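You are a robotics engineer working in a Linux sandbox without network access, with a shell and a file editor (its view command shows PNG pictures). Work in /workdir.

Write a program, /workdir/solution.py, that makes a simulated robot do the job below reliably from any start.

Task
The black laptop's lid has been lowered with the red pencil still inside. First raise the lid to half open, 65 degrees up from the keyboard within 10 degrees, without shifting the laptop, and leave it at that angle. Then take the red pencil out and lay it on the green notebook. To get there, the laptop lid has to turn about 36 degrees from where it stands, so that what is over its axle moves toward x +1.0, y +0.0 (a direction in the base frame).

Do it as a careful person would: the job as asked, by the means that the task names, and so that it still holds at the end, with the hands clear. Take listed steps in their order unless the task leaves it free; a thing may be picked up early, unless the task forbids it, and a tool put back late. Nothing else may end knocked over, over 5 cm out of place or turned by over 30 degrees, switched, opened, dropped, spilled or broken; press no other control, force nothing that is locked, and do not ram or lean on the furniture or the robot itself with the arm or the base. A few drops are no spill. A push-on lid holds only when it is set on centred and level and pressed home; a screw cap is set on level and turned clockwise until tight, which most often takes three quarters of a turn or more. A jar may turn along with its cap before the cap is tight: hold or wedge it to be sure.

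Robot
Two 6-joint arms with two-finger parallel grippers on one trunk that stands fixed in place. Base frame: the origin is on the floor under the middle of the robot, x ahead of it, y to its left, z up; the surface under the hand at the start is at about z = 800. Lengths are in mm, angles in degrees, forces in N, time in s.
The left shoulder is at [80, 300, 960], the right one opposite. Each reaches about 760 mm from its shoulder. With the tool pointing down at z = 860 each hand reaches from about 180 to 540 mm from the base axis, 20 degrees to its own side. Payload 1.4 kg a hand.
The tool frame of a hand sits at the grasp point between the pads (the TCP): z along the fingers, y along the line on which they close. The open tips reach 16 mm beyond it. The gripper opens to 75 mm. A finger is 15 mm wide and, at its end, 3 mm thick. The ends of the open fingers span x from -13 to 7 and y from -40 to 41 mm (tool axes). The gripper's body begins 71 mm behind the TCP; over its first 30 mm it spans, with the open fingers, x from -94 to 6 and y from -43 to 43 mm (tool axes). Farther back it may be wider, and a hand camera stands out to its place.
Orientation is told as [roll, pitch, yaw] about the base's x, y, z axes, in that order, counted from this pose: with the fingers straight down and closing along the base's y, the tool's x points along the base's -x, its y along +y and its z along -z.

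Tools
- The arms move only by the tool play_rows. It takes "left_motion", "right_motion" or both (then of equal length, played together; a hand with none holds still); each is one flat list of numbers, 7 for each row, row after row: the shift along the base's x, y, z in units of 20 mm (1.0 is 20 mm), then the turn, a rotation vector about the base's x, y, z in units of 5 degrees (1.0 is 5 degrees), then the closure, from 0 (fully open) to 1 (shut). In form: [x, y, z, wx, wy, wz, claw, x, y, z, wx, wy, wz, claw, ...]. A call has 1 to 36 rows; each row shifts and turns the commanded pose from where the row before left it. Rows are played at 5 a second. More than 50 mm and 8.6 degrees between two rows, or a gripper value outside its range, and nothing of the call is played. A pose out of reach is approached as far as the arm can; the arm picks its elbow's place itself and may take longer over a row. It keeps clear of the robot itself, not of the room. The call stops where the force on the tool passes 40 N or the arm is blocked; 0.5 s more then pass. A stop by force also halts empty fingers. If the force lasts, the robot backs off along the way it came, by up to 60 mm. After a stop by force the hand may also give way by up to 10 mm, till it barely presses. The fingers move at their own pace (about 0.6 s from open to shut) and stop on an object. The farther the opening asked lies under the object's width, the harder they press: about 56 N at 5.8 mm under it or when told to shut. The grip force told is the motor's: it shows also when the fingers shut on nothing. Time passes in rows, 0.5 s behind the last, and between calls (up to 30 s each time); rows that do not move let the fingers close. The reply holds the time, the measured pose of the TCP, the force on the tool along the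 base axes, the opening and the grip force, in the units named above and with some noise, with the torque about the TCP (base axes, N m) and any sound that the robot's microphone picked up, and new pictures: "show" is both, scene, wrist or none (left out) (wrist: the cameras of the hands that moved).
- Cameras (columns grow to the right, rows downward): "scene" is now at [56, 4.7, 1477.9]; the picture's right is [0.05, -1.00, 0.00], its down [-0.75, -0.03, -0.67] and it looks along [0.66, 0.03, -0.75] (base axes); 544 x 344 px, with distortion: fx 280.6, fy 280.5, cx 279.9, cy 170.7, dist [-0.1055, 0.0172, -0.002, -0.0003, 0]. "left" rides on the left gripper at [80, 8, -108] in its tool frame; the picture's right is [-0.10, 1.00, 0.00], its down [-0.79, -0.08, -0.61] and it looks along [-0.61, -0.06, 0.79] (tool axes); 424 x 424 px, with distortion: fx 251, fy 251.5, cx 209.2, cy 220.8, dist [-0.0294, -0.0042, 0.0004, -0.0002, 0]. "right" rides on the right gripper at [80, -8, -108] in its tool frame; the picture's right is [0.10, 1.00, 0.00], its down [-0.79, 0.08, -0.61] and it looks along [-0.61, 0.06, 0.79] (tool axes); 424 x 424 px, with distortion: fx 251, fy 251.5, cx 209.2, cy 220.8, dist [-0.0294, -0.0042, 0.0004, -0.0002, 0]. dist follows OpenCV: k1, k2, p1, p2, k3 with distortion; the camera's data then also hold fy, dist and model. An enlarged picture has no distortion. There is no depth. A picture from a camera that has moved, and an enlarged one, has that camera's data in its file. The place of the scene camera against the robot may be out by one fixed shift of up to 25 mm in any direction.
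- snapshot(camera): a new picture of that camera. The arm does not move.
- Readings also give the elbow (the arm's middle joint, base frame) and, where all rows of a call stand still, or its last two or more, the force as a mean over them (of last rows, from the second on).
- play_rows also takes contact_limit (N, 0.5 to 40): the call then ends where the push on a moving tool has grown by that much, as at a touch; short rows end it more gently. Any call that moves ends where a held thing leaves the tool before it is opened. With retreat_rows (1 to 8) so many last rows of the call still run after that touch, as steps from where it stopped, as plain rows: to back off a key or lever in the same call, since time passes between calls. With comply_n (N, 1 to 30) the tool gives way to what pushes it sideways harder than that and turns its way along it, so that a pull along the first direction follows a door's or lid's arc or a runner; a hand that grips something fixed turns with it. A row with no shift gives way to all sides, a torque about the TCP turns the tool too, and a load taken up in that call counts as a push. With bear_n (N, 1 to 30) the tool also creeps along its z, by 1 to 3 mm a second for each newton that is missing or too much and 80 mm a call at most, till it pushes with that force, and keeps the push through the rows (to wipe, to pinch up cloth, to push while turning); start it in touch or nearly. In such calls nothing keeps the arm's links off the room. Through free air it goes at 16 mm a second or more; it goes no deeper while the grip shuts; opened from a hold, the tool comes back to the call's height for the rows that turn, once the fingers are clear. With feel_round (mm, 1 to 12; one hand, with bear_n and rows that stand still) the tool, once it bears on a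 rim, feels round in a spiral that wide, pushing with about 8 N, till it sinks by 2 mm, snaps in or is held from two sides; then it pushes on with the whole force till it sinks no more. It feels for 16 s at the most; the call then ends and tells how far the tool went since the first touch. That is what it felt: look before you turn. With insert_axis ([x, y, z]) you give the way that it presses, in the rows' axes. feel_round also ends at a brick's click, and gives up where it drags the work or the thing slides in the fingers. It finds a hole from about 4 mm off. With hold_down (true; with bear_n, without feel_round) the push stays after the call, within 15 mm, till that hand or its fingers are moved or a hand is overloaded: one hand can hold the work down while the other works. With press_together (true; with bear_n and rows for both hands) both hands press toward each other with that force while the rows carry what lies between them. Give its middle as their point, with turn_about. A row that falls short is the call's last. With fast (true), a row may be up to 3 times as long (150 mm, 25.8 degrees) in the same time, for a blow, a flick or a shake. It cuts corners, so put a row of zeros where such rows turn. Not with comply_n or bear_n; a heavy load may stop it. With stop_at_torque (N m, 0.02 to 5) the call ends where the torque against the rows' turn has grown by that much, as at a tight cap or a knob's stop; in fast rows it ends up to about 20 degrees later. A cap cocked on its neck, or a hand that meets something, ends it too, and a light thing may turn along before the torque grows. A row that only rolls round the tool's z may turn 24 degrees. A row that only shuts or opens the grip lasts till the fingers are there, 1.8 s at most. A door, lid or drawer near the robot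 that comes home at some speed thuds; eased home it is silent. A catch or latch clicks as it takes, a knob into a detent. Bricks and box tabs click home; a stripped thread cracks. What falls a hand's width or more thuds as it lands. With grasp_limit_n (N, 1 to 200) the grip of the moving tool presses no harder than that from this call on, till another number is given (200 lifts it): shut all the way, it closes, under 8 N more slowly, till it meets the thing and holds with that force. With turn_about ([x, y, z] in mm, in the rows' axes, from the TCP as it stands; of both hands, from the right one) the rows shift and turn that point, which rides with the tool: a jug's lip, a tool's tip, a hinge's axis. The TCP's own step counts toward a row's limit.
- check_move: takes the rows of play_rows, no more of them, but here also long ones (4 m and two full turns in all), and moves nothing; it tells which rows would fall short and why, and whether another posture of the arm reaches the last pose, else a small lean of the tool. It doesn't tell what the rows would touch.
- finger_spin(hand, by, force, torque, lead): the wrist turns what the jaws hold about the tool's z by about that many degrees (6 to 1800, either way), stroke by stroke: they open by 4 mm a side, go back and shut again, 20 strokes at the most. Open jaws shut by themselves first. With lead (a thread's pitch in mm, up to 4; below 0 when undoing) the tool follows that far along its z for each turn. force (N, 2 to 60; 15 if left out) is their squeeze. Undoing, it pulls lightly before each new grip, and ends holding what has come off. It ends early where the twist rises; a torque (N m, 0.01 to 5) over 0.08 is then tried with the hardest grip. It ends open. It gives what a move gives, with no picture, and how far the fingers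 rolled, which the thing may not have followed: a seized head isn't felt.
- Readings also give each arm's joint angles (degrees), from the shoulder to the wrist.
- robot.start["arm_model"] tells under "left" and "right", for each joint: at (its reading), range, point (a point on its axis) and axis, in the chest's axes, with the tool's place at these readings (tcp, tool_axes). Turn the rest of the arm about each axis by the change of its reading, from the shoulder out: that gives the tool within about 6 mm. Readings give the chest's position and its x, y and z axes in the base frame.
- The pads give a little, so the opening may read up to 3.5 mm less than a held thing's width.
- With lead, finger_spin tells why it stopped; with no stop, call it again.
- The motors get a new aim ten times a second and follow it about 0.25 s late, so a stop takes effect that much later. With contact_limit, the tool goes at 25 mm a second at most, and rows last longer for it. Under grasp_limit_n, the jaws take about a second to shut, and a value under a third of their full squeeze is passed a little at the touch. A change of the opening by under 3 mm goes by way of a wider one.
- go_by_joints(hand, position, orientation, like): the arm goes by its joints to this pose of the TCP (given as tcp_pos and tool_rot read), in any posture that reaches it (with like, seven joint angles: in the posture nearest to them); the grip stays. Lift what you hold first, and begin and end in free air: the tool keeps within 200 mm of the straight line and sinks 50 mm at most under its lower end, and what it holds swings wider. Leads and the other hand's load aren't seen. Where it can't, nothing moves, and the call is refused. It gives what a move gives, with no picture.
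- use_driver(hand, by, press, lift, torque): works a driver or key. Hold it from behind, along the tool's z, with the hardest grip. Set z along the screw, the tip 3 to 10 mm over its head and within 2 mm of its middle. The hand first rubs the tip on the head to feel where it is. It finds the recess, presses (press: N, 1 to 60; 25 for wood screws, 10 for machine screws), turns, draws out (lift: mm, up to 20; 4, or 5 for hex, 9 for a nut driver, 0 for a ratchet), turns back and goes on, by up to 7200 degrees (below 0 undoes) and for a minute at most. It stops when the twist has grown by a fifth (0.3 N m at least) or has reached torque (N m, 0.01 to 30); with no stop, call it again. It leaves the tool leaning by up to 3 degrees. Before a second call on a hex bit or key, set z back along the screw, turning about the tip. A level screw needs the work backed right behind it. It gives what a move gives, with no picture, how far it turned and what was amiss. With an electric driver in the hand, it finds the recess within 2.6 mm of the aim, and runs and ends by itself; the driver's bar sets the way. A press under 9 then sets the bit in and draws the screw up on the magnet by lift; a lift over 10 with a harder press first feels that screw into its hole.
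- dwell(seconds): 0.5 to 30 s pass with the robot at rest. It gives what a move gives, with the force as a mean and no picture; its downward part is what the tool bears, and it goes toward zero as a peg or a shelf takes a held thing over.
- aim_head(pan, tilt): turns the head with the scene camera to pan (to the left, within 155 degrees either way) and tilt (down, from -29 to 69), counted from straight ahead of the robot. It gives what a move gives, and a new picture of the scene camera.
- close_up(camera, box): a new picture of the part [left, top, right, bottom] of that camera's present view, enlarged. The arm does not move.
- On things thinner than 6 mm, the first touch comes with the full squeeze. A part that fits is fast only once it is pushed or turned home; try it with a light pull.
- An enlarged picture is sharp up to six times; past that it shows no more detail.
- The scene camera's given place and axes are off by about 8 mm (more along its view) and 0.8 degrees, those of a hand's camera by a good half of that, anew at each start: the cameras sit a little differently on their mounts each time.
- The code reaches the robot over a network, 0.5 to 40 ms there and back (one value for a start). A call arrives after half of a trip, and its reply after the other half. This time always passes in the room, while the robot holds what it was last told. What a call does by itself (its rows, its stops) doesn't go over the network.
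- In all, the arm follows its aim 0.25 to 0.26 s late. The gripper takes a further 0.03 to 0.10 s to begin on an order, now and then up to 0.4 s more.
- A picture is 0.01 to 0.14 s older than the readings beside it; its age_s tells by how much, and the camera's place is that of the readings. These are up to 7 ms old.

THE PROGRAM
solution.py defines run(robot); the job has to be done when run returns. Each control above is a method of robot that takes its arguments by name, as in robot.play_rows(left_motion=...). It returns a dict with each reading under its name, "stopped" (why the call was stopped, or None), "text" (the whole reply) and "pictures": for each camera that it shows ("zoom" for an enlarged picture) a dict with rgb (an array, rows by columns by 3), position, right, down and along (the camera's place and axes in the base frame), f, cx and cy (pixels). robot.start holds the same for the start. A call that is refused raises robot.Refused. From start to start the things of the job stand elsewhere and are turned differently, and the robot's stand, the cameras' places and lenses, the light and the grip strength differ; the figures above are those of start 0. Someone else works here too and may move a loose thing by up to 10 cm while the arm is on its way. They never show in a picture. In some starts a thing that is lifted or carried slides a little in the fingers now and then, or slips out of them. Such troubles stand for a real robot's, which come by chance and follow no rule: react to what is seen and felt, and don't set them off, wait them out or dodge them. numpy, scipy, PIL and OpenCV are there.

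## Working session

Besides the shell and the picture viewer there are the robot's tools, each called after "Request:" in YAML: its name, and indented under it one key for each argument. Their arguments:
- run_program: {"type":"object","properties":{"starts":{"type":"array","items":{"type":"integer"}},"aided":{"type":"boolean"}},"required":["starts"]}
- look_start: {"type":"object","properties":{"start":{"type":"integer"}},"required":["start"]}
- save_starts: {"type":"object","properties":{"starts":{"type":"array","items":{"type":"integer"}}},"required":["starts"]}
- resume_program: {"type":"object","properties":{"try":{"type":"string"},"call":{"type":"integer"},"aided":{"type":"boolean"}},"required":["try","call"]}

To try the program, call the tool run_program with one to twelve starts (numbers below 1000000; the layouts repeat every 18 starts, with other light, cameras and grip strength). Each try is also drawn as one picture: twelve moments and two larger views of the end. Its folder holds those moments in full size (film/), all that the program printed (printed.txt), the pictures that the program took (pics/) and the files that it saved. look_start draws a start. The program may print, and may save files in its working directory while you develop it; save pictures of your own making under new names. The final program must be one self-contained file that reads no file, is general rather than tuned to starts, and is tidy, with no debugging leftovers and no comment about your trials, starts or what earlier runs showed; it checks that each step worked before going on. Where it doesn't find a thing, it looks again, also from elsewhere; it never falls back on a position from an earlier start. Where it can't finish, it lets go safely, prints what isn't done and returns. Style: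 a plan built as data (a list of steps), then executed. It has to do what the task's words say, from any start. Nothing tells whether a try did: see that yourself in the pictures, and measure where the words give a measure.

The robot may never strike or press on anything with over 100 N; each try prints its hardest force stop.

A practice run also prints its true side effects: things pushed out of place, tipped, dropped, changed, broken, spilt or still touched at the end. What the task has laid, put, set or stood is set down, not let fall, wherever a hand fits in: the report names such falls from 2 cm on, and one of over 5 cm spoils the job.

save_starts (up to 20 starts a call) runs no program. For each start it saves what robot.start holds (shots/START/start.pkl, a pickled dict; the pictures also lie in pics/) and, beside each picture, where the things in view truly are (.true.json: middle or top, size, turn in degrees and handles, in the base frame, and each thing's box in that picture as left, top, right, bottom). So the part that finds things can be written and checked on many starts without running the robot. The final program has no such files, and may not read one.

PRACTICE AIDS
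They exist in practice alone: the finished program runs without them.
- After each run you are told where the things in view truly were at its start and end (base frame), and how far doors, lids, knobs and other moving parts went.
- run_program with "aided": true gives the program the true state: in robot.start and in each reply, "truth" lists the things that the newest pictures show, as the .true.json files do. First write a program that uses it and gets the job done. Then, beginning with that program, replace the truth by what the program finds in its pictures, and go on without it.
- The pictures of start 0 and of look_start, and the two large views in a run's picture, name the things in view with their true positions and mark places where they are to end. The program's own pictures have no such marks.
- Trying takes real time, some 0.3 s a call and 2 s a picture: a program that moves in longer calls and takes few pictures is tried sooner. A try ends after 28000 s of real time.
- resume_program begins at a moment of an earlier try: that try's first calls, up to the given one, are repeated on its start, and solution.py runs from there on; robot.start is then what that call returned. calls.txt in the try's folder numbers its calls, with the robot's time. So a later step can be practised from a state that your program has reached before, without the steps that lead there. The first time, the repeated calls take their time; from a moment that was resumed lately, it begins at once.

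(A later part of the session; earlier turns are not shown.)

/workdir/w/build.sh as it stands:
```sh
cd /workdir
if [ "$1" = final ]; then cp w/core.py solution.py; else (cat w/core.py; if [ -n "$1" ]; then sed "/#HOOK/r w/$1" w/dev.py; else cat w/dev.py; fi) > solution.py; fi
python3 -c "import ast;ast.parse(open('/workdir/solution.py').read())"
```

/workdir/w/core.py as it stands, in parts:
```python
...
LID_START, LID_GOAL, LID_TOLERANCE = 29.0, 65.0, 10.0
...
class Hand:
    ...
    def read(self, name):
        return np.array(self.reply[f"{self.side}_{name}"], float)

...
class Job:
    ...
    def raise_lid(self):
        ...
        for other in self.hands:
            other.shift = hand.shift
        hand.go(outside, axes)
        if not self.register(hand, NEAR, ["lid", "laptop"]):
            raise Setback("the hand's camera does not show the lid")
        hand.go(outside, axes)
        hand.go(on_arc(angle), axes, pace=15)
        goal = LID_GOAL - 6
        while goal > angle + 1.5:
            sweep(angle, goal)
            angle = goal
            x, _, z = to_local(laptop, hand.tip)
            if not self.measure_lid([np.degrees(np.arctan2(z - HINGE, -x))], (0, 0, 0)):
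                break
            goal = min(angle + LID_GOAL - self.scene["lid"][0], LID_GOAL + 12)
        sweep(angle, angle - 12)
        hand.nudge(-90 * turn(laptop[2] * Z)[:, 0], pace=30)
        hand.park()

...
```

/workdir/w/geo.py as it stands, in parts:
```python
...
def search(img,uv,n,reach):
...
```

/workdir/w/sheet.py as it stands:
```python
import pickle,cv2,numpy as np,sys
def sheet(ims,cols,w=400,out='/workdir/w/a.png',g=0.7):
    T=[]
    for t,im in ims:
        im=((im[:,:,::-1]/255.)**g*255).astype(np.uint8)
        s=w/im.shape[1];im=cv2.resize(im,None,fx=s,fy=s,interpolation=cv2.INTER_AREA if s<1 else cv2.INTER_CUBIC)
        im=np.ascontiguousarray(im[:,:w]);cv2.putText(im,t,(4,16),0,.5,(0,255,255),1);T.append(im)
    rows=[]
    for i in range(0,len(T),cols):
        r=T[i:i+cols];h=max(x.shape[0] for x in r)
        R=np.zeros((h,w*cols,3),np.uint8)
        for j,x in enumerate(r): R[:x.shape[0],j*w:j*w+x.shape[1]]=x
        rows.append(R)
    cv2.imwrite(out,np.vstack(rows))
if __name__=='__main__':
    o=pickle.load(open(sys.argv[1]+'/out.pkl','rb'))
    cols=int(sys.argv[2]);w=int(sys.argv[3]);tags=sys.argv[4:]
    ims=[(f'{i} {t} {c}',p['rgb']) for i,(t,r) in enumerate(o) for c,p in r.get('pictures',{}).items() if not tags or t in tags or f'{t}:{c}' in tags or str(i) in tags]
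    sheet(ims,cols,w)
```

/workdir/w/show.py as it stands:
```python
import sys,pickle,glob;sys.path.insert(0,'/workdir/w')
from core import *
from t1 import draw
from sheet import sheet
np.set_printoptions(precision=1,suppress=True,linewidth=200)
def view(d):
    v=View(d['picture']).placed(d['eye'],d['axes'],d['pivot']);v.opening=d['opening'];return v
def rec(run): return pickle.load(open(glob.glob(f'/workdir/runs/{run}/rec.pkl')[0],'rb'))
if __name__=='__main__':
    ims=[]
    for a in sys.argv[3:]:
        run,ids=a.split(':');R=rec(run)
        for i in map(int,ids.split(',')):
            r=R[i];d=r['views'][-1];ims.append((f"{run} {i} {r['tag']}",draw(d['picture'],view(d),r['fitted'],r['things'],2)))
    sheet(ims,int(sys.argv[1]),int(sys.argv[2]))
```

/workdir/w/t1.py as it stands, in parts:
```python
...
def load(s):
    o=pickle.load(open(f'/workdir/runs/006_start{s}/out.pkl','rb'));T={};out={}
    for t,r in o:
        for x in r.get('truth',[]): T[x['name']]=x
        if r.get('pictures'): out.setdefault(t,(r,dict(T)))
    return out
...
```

```bash
cd /workdir; cut -c1-230 runs/007_start3/log.txt | sed 's/  */ /g'; python3 w/show.py 4 400 007_start3:7,8,9,10,16,18,19,20,21,22,23,25
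```

```text
P l find_fingertips<clear_view 1.4 cmd [-50. 0. 10.] got [-49.8 0.1 8.8] tip [340.5 303.5 878.4] rpy [0.4 0.3 0.1] F [3.6 0.1 0.6] op 75.1 
P l find_fingertips<clear_view 2.3 cmd [0. 0. 0.] got [-0.1 0. 0. ] tip [340.4 303.5 878.4] rpy [0.4 0.3 0.1] F [ 3.9 -0.2 1.3] op 75.1 
M 0 find_fingertips {'fingers': 0.99} camera [ 0. 0. 0. 3.9 -0.9 -4.9] 0.1
P l find_fingertips<clear_view 3.7 cmd [ 0. 40. 20.] got [-1.5 38.9 16.5] tip [338.9 342.4 894.9] rpy [0.5 0.7 0.1] F [ 0.9 -0.2 -2.2] op 75.1 
P l find_fingertips<clear_view 4.7 cmd [0. 0. 0.] got [0. 0. 0.] tip [338.9 342.4 894.9] rpy [0.5 0.7 0.1] F [ 0.8 -0.4 -2.3] op 75.1 
M 1 find_fingertips {'fingers': 0.93} camera [ 0. 0. 0. 3.9 -0.8 -4.9] 0.1
P l go<park<clear_view 6.7 cmd [-119.8 130.7 55.2] got [-118.3 127.1 56.2] tip [220.6 469.5 951.1] rpy [ 0.2 -0.2 25.2] F [-0.1 -0.6 -1.4] op 75.1 
P r find_fingertips<clear_view 8.1 cmd [-50. 0. 10.] got [-48. 0. 8.9] tip [ 251.6 -300.2 877.3] rpy [ 0.4 -0.3 -0.1] F [ 3.6 0.9 -0.2] op 75.0 
P r find_fingertips<clear_view 9.0 cmd [0. 0. 0.] got [-0.1 0. -0.1] tip [ 251.5 -300.2 877.2] rpy [ 0.4 -0.3 -0.1] F [ 3.2 0.3 -0.2] op 75.0 
M 2 find_fingertips {'fingers': 1.0} camera [ 0. 0. 0. 4.4 0.9 -6.7] 0.1
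P r find_fingertips<clear_view 10.5 cmd [ 0. -40. 20.] got [ -4.1 -38.5 18.4] tip [ 247.4 -338.7 895.5] rpy [ 0.4 0.4 -0.1] F [ 0.3 1.5 -2.6] op 75.0 
P r find_fingertips<clear_view 11.4 cmd [0. 0. 0.] got [0. 0. 0.] tip [ 247.4 -338.7 895.5] rpy [ 0.4 0.4 -0.1] F [ 0.9 1.4 -1.8] op 75.0 
M 3 find_fingertips {'fingers': 0.94} camera [ 0. 0. 0. 4.3 1.2 -6.7] 0.1
P r go<park<clear_view 13.5 cmd [ -28.2 -134.2 54.5] got [ -23.8 -131. 56.6] tip [ 223.6 -469.6 952.1] rpy [ -0.1 -0.7 -25.2] F [-1.9 2.5 -1.6] op 75.0 
M 4 find_laptop {'laptop': 0.98, 'lid': 0.96} laptop [ 675.7 -149. 0.7] lid [28.7] camera [ 0.7 -0. 0. 0. 0. 4.6] 0.1
M 5 find_laptop {'laptop': 0.97, 'lid': 0.91} laptop [ 671.8 -145.3 0.4] lid [28.7] camera [1.2 0.2 0. 0. 0. 7.5] 0.1
M 6 measure_lid {'laptop': 0.97, 'lid': 0.94} lid [28.8] laptop [ 671.9 -145.2 0.4] 0.1
M 7 measure_lid {'laptop': 0.96, 'lid': 0.94} lid [28.7] laptop [ 671.9 -145.2 0.4] 0.1
M 8 measure_lid {'laptop': 0.53, 'lid': 0.17} lid [60.9] laptop [ 671.8 -145.3 0.4] 0.2
P r open_to<raise_lid 18.4 cmd [0. 0. 0.] got [-0.1 -0.8 0.2] tip [ 223.5 -470.5 952.3] rpy [ -0.1 -0.7 -24.9] F [ 1.2 0.7 -0.5] op 0.0 
P r go<raise_lid 21.2 cmd [111.9 305.7 118.1] got [116.5 301.5 116.9] tip [ 340. -169. 1069.2] rpy [ 0.4 -25. 0.4] F [-2. -2.3 -2.1] op 0.0 
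P r look<register<raise_lid 22.1 cmd [0. 0. 0.] got [0. 0. 0.] tip [ 340. -169. 1069.2] rpy [ 0.4 -25. 0.4] F [-2. -1.6 -3.4] op 0.0 
M 9 reg:raise_lid {'laptop': 0.92, 'lid': 0.94} camera [ 1.5 -0. -0.8 1.2 11. 5.4] 0.1
P r go<raise_lid 26.6 cmd [ 63.1 -1.6 -164.4] got [ 79.3 -6.5 -148.8] tip [ 420.5 -164.5 925.8] rpy [-75.6 -0.2 90.4] F [-0.8 0.6 1.8] op 0.0 
P r look<register<raise_lid 27.6 cmd [0. 0. 0.] got [ 0. -0.1 -0.1] tip [ 420.5 -164.6 925.7] rpy [-75.6 -0.2 90.4] F [-0.9 1.1 3.5] op 0.0 
M 10 reg:raise_lid {'lid': 0.95, 'laptop': 0.75} camera [ 0.3 0.5 0. 1.1 1.9 -2.8] 0.1
P r go<raise_lid 28.9 cmd [-2.3 -4.3 0.6] got [-3.2 -4.3 -3.9] tip [ 418.5 -166.9 919. ] rpy [-74.5 0.2 90.3] F [ 0.9 2.1 -3.1] op 0.0 
P r go<raise_lid 30.6 cmd [49.1 0.2 -8.6] got [47. -0.8 -5.6] tip [ 465.5 -167.7 913.4] rpy [-74.9 0. 90.6] F [-2.6 -0.1 1.9] op 0.0 
P r sweep<raise_lid 37.2 cmd [ 91. 0.7 107. ] got [78. -2.1 70.3] tip [ 543.5 -169.8 983.7] rpy [-68.8 1.8 90.8] F [-10.1 -1.2 -2.4] op 0.0 
M 11 measure_lid {'laptop': 0.6, 'lid': 0.69} lid [47.9] laptop [ 671.9 -145.2 0.4] 0.2
P r sweep<raise_lid 41.2 cmd [60.5 0.4 25. ] got [63.8 0.9 32.3] tip [ 607.3 -169. 1016. ] rpy [-70.2 1.2 90.3] F [-9.5 -0.5 -2. ] op 0.0 
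M 12 measure_lid {'laptop': 0.62, 'lid': 0.67} lid [68.3] laptop [ 671.9 -145.2 0.4] 0.2
P r sweep<raise_lid 45.2 cmd [-43.2 -0.3 -15.6] got [-28.6 0.6 7.1] tip [ 578.7 -168.3 1023. ] rpy [-74.4 -0.1 90.6] F [ 3.2 1.8 -0.5] op 0.0 
P r raise_lid 46.9 cmd [-90. -0.6 0. ] got [-89.9 -0.6 4.1] tip [ 488.7 -168.9 1027.2] rpy [-75. 0.5 90.8] F [4. 1.3 0.2] op 0.0 
P r go<park<raise_lid 52.3 cmd [-246.8 -310.9 -65.2] got [-272.3 -299.7 -76.5] tip [ 216.4 -468.6 950.7] rpy [ -0.5 -0.2 -25.6] F [-1.3 2.1 -1.7] op 0.0 
M 13 measure_lid {'laptop': 0.82, 'lid': 0.91} lid [68.1] laptop [ 672. -145.4 0.4] 0.2
M 14 measure_lid {'laptop': 0.81, 'lid': 0.33} lid [54.9] laptop [ 672.6 -146.3 0.2] 0.2
M 15 measure_lid {'laptop': 0.84, 'lid': 0.9} lid [68.1] laptop [ 672. -145.4 0.4] 0.2
M 16 find_notebook {'notebook': 0.88} notebook [429.1 220.8 -25.1] 0.1
M 17 find_pencil {'pencil': 0.82, 'eraser': 0.67} pencil [481.8 -74.9 0.2 835. 0. ] 0.1
M 18 find_pencil {'pencil': 0.79, 'eraser': 0.17} pencil [495.7 -74.9 180.2 835. 0. ] 0.1
G left (-8, 1, 42) {'laptop': array([ 672. , -145.4, 0.4]), 'lid': array([68.1]), 'notebook': array([429.1, 220.8, -25.1]), 'pencil': array([481.8, -74.9, 0.2, 835. , 0. ])}
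P l open_to<take_pencil 62.3 cmd [0. 0. 0.] got [0.8 1.2 2. ] tip [222.6 481.7 958.5] rpy [ 0.2 -0.7 25. ] F [ 2.1 1.1 -0.3] op 23.7 
P l go<take_pencil 66.0 cmd [ 173.1 -559.7 13.8] got [ 181.8 -556.6 17.7] tip [404.4 -74.9 976.2] rpy [ -0.9 -30.2 0.4] F [ 3.4 -3.8 2.4] op 23.7 
P l look<register<take_pencil 66.9 cmd [0. 0. 0.] got [-0.2 -0.2 -0.2] tip [404.2 -75.1 976. ] rpy [ -0.9 -30.2 0.4] F [-1.4 -0.2 -0.1] op 23.7 
M 19 reg:take_pencil {'pencil': 0.78, 'eraser': 0.61, 'laptop': 0.8, 'lid': 0.91, 'notebook': 0.95} camera [ 2.6 -2.1 1.9 4.5 2.7 -1.8] pencil [482.9 -74.6 0.6 835. 0. ] 0.3
P l go<take_pencil 69.2 cmd [ 43.4 -1.9 -83.9] got [ 42.7 -5.8 -87.7] tip [451.4 -78.2 886.5] rpy [ 0.6 -41.4 0.3] F [ 1.1 -4.4 0.9] op 23.7 
P l go<take_pencil 70.3 cmd [3.3 3.4 4.4] got [ 3.4 5.9 -4.4] tip [454.7 -72.3 882.2] rpy [ 1. -41.6 0. ] F [ 3.8 -6.2 -0.2] op 23.7 
P l go<take_pencil 71.5 cmd [ 0. -2.4 8.8] got [ 0.2 -1.1 6.5] tip [455. -73.4 888.7] rpy [ 0.4 -42.1 0.4] F [ 1.8 -2.8 -1.7] op 23.7 
P l look<register<take_pencil 72.4 cmd [0. 0. 0.] got [0. 0. 0.1] tip [455. -73.4 888.8] rpy [ 0.4 -42.1 0.4] F [ 2. -2.5 -0.3] op 23.7 
M 20 reg:take_pencil {'pencil': 0.87, 'eraser': 0.5, 'laptop': 0.82, 'lid': 0.95, 'notebook': 0.0} camera [-0.2 0.5 0.2 -2.7 0.2 -0.7] pencil [484. -75.3 0.4 835. 0. ] 0.2
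P l go<take_pencil 75.2 cmd [ 23.6 -2.2 -39.1] got [ 24.4 -2.9 -23.3] tip [476.6 -76.1 864.8] rpy [ -0.9 -42.9 1.3] F [-4.9 4.2 -0.3] op 23.7 
P l go<take_pencil 76.8 cmd [ -0.4 0.5 -15.7] got [ 2.8 -2.5 -11.2] tip [479.4 -78.6 853.6] rpy [ -1.1 -42.8 1. ] F [-1.2 0.4 0.8] op 23.7 
P l go<take_pencil 78.1 cmd [-3.2 2.9 -4.5] got [-2.3 2.6 -5.3] tip [477.1 -76. 848.3] rpy [ -0.2 -42.2 0.4] F [-1.4 0.9 -0.3] op 23.7 
P l look<register<take_pencil 79.1 cmd [0. 0. 0.] got [ 0. 0. -0.1] tip [477.1 -76. 848.2] rpy [ -0.1 -42.2 0.4] F [-1.9 1. 1.2] op 23.7 
M 21 reg:take_pencil {'pencil': 0.72, 'eraser': 0.61, 'laptop': 0.81, 'lid': 0.92, 'notebook': 0.0} camera [-0.1 0. 0.1 -0.4 0.7 0.6] pencil [483.7 -75.1 0.3 835. 0. ] 0.2
P l go<take_pencil 80.7 cmd [-0.9 0.1 -5.8] got [-1.5 1.1 -4.2] tip [475.2 -74.2 844.6] rpy [ 0.1 -41.8 0.2] F [-1.3 0.7 0.9] op 23.7 
P l touch_down<take_pencil 82.0 cmd [ 0.3 -0.5 -4.5] got [-0.3 0.1 -6.3] tip [474.9 -74.2 838.3] rpy [ 0.4 -41.7 -0. ] F [0. 1. 1.8] op 23.7 
P l touch_down<take_pencil 83.4 cmd [ 0.4 -0.5 -2.4] got [-0.5 -0.1 -2.9] tip [474.4 -74.2 835.4] rpy [ 0.6 -41.5 -0.1] F [-2.1 2. 0.8] op 23.7 
P l touch_down<take_pencil 84.5 cmd [ 0.6 -0.5 -2. ] got [ 0.3 -0.2 -0.7] tip [474.8 -74.4 834.7] rpy [ 0.5 -41.6 -0.1] F [-4.1 4.3 1.5] op 23.6 
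P l touch_down<take_pencil 85.7 cmd [ 0.5 -0.4 -2. ] got [ 0.3 0. -0.1] tip [475.1 -74.4 834.6] rpy [ 0.5 -41.6 -0. ] F [-4.6 4.7 1.8] op 23.6 
P l touch_down<take_pencil 86.8 cmd [ 0.3 -0.4 -2. ] got [ 0.5 -0.7 -0.1] tip [475.6 -75.2 834.5] rpy [ 0.3 -41.7 0.1] F [-3.2 4.9 2.2] op 23.6 
P l touch_down<take_pencil 88.0 cmd [ 0.1 0. -2. ] got [ 0.1 -0.5 -0.1] tip [475.7 -75.7 834.4] rpy [ 0.2 -41.8 0.1] F [-3.9 4.8 1.9] op 23.6 
P l touch_down<take_pencil 89.1 cmd [ 0. 0.3 -2. ] got [ 1.6 -1.2 0. ] tip [477.3 -76.9 834.4] rpy [ -0.1 -42.1 0.4] F [-2.7 2. 3.8] op 23.6 
P l touch_down<take_pencil 90.3 cmd [-0.8 0.8 -2. ] got [ 0.2 -0.1 0. ] tip [477.5 -77. 834.4] rpy [ -0.2 -42.1 0.4] F [-0.2 -1.1 5.5] op 23.8 
P l touch_down<take_pencil 91.4 cmd [-0.9 0.9 -2. ] got [ 0.2 0.1 -0.1] tip [477.7 -76.9 834.4] rpy [ -0.2 -42.4 0.4] F [ 0. -2.1 5.2] op 23.8 
P l touch_down<take_pencil 92.5 cmd [0. 0. 7.] got [0.1 0.1 0.4] tip [477.8 -76.8 834.8] rpy [ -0.2 -42.4 0.4] F [-0.3 -1.5 3.5] op 23.8 
P l open_to<take_pencil 94.1 cmd [0. 0. 0.] got [0. 0.1 0. ] tip [477.8 -76.7 834.8] rpy [ -0.2 -42.4 0.4] F [-2.7 2.1 1.9] op 6.0 
P l go<take_pencil 96.0 cmd [ 0.1 -0. 26. ] got [-4.4 4.4 9.5] tip [473.4 -72.3 844.3] rpy [ 1.6 -40.6 -0.8] F [-0.7 0.1 0.6] op 6.0 
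P l go<take_pencil 97.6 cmd [ 4. -4.1 16.3] got [ 2.5 -2.5 9.2] tip [475.9 -74.7 853.6] rpy [ 0.9 -41.2 -0.4] F [-1.3 0.7 -0.9] op 6.0 
P l go<take_pencil 98.9 cmd [ 1.6 -1.7 7.1] got [ 1.8 -3.2 7.1] tip [477.7 -78. 860.6] rpy [ -0.2 -41.8 0.5] F [ 3.7 -5.6 -0.1] op 6.0 
P l go<carry<lay_pencil 104.9 cmd [-51.9 288.5 -21.6] got [-51.5 288.8 -14.8] tip [426.2 210.9 845.9] rpy [ -0.7 -42.4 49.9] F [ 3.8 -2.8 -0.6] op 6.0 
P l go<carry<lay_pencil 106.0 cmd [-2. 3.8 -6.8] got [-1.4 4.8 -3.9] tip [424.8 215.6 841.9] rpy [ -0.5 -42.3 50.4] F [0.2 0.3 0. ] op 6.0 
P l look<register<lay_pencil 107.0 cmd [0. 0. 0.] got [0. 0. 0.] tip [424.8 215.6 841.9] rpy [ -0.5 -42.3 50.4] F [-0.4 -0.9 0.3] op 6.0 
M 22 reg:lay_pencil {'notebook': 0.93, 'laptop': 0.0, 'lid': 0.0} camera [ 0.6 0.1 -0.4 2. 1.5 2.5] notebook [428. 220. -24.5] 0.1
P l go<lay_pencil 108.9 cmd [ -3.7 -3.1 -17.4] got [ -1.5 -2. -11.7] tip [425.3 215.1 832.8] rpy [ -0.6 -42.6 51. ] F [0.3 0.1 2.1] op 6.0 
P l go<lay_pencil 110.2 cmd [-2.2 -1.2 -5.7] got [-2.1 -0.2 -6.3] tip [423.2 214.9 826.5] rpy [ -0.2 -42. 50.8] F [ 0.2 -0.1 1.8] op 6.0 
P l touch_down<set_down<lay_pencil 111.6 cmd [-0.2 -0.5 -4. ] got [-0.7 -0.5 -3.9] tip [422.5 214.4 822.6] rpy [ -0.2 -42. 50.8] F [-0.2 0.9 1.3] op 6.0 
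P l touch_down<set_down<lay_pencil 112.9 cmd [ 0.2 -0.3 -2.7] got [ 0.8 -0.2 -2.3] tip [423.3 214.2 820.3] rpy [ -0.3 -42. 50.9] F [ 0. -0.1 0.6] op 6.0 
P l touch_down<set_down<lay_pencil 114.1 cmd [-0.2 -0.2 -2. ] got [-0.9 0.2 -2.4] tip [422.4 214.4 817.9] rpy [ -0.2 -42. 50.8] F [0.5 0.1 2.1] op 6.0 
P l touch_down<set_down<lay_pencil 115.2 cmd [ 0.2 -0.3 -2. ] got [ 0.7 -0.3 -2. ] tip [423.1 214.1 815.9] rpy [ -0.3 -42. 50.8] F [0.6 1.5 0.9] op 6.0 
P l touch_down<set_down<lay_pencil 116.4 cmd [ 0. 0. -2.] got [-0. 0. -1.2] tip [423.1 214.1 814.7] rpy [ -0.2 -42. 50.8] F [ 0.4 -0.6 2.1] op 6.0 
P l touch_down<set_down<lay_pencil 117.5 cmd [ 0. 0. -2.] got [ 0. -0. -0.2] tip [423.1 214.1 814.5] rpy [ -0.3 -42. 50.8] F [-0.9 1. 3.6] op 6.0 
P l touch_down<set_down<lay_pencil 118.7 cmd [ 0. 0. -2.] got [ 0.1 0. -0.1] tip [423.3 214.1 814.4] rpy [ -0.3 -42.1 50.8] F [-1.2 0.2 4.5] op 6.0 
P l touch_down<set_down<lay_pencil 119.8 cmd [ 0. 0. -2.] got [ 0.2 0. -0.2] tip [423.4 214.1 814.2] rpy [ -0.3 -42.1 50.9] F [-1.8 -1.3 5.8] op 6.0 
P l touch_down<set_down<lay_pencil 120.9 cmd [ 0. 0. -2.] got [ 0.2 -0.4 0. ] tip [423.7 213.7 814.2] rpy [ -0.4 -42.2 50.9] F [-1.5 -0.1 6.1] op 6.0 
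P l open_to<set_down<lay_pencil 122.5 cmd [0. 0. 0.] got [ 4.1 -2.3 0.2] tip [427.8 211.5 814.5] rpy [ -1.5 -42.5 51.6] F [-1. 0.5 4.6] op 23.9 
P l set_down<lay_pencil 124.6 cmd [ 0. 0. 50.] got [-9.2 4.9 31. ] tip [418.6 216.3 845.5] rpy [ 2.1 -41.7 49.4] F [-0.6 0.9 -2.6] op 23.9 
P l go<park<lay_pencil 127.4 cmd [-189.2 261.1 103.9] got [-199.2 250.2 109.2] tip [219.4 466.5 954.7] rpy [-0.5 0.1 25.8] F [-1.8 -1.9 -1.3] op 23.9 
M 23 find_notebook {'notebook': 0.86} notebook [428.7 221.5 -25.1] 0.1
M 24 find_pencil {'pencil': 0.72, 'eraser': 0.56} pencil [424.9 219.2 50.2 817. 0. ] 0.1
M 25 find_pencil {'pencil': 0.9, 'eraser': 0.0} pencil [434. 229.9 230.3 817. 0. ] 0.1
M 26 measure_lid {'laptop': 0.8, 'lid': 0.9} lid [68.] laptop [ 671.9 -145.3 0.4] 0.2
M 27 measure_lid {'laptop': 0.88, 'lid': 0.32} lid [54.9] laptop [ 672.4 -146.2 0.2] 0.2
M 28 measure_lid {'laptop': 0.82, 'lid': 0.91} lid [68.] laptop [ 672. -145.3 0.4] 0.2
```

View /workdir/w/a.png

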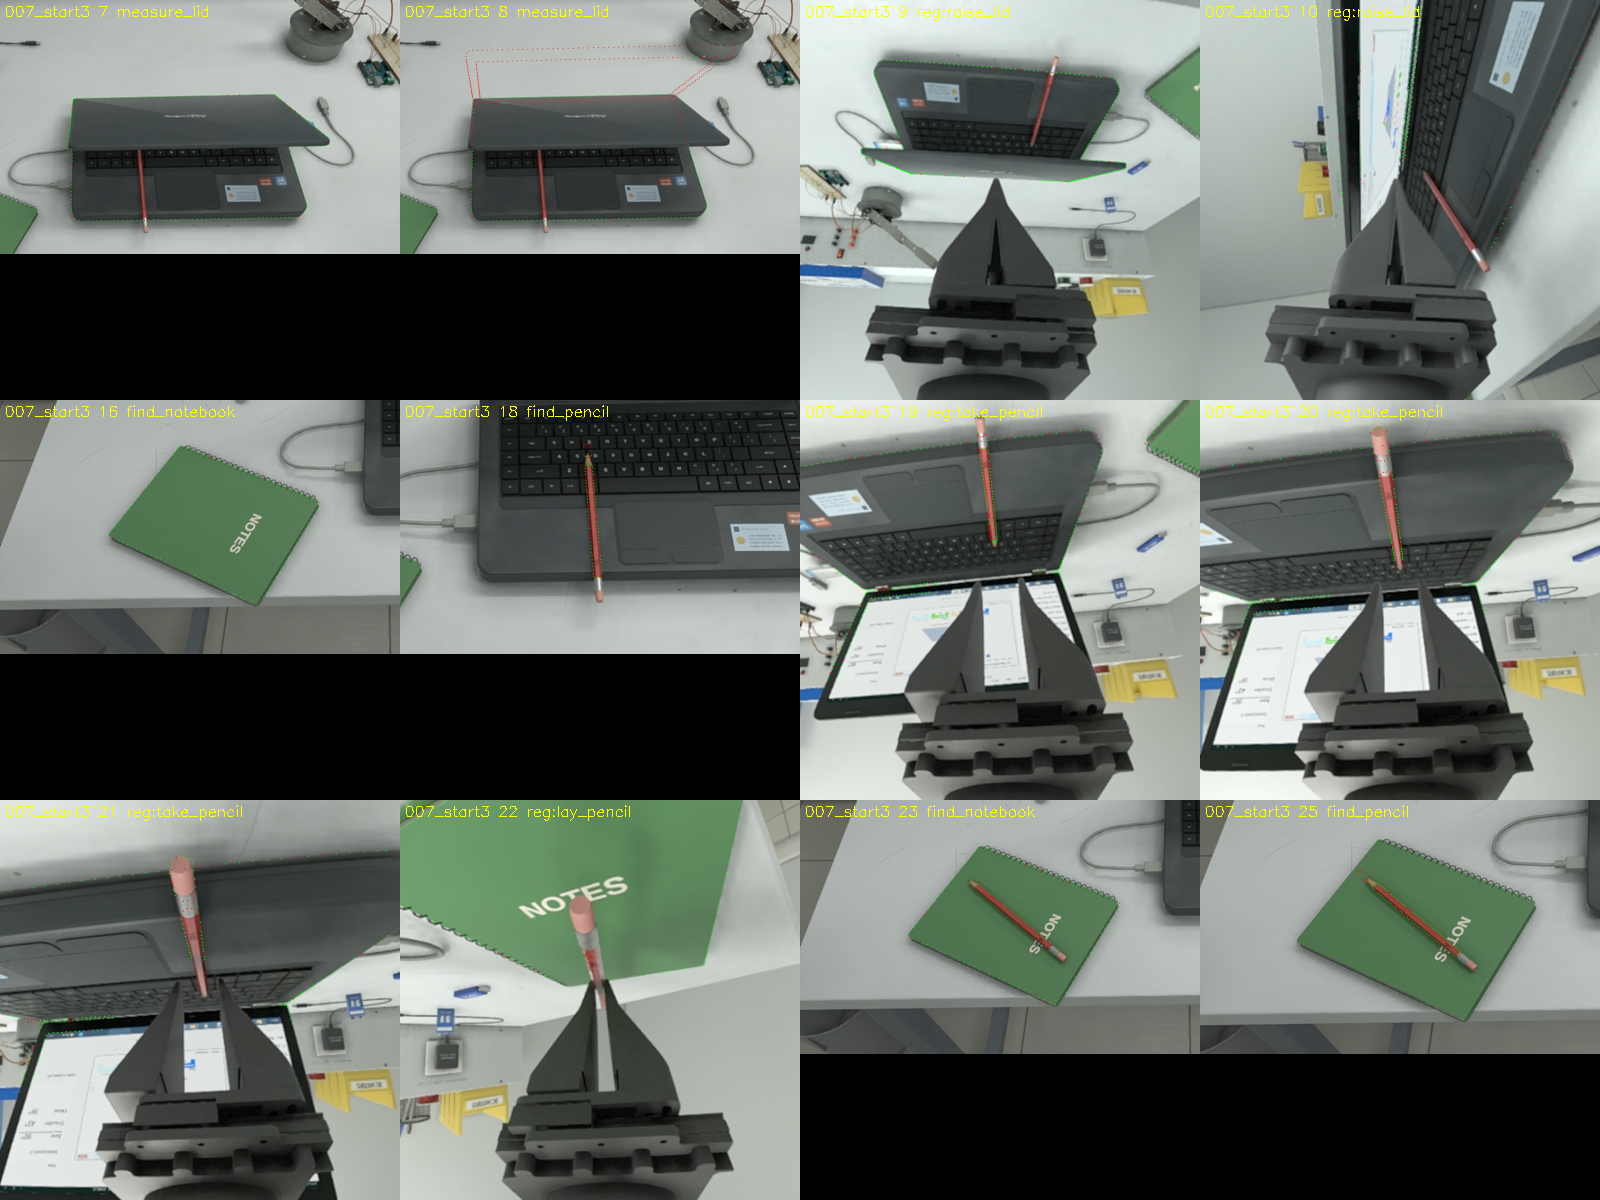

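```bash
cd /workdir; python3 - <<'E'
s=open('w/core.py').read()
s=s.replace("goal = min(angle + LID_GOAL - self.scene[\"lid\"][0], LID_GOAL + 12)","goal = min(angle + 0.65 * (LID_GOAL - self.scene[\"lid\"][0]), LID_GOAL + 12)")
s=s.replace("while goal > angle + 1.5:","while goal > angle + 1:")
open('w/core.py','w').write(s)
E
cat > w/sum.py <<'E'
import sys,glob,re,pickle,numpy as np
np.set_printoptions(precision=1,suppress=True,linewidth=200)
for pat in sys.argv[1:]:
  for d in sorted(glob.glob(f'/workdir/runs/{pat}*'),key=lambda d:(d.split('_')[0],int(d.split('start')[1]))):
    L=open(d+'/log.txt').read().splitlines();R=pickle.load(open(d+'/rec.pkl','rb'))
    print('==',d.split('/')[-1],open(d+'/printed.txt').read().strip().replace('\n',' | ')[:600])
    print('  lid',[round(float(r['fitted']['lid'][0]),1) for r in R if r['tag']=='measure_lid' and r['spread']['laptop'][0]==0],
      'G',[re.sub(r' \{.*','',l[2:]) for l in L if l[0]=='G'],'fing',[round(float(r['seen']['fingers']),2) for r in R if r['tag']=='find_fingertips'])
    print('  reg',' '.join(f"{i}:{r['tag'][4]}"+'/'.join(str(int(100*v)) for v in r['seen'].values())+f"({np.linalg.norm(r['fitted']['camera'][:3]):.1f},{np.linalg.norm(r['fitted']['camera'][3:]):.0f})" for i,r in enumerate(R) if r['tag'][:3]=='reg'))
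    for k in('touch_down<take','touch_down<set'):
        z=[re.search(r'tip \[(.*?)\]',l).group(1).split()[2] for l in L if k in l]
        print('  ',k[11:],' '.join(f'{float(v)-800:.1f}' for v in z),end=' | ')
    print('op',[l.split('op ')[-1].strip() for l in L if 'open_to<take' in l][1::2])
E
bash w/build.sh
```

```text
(no output)
```

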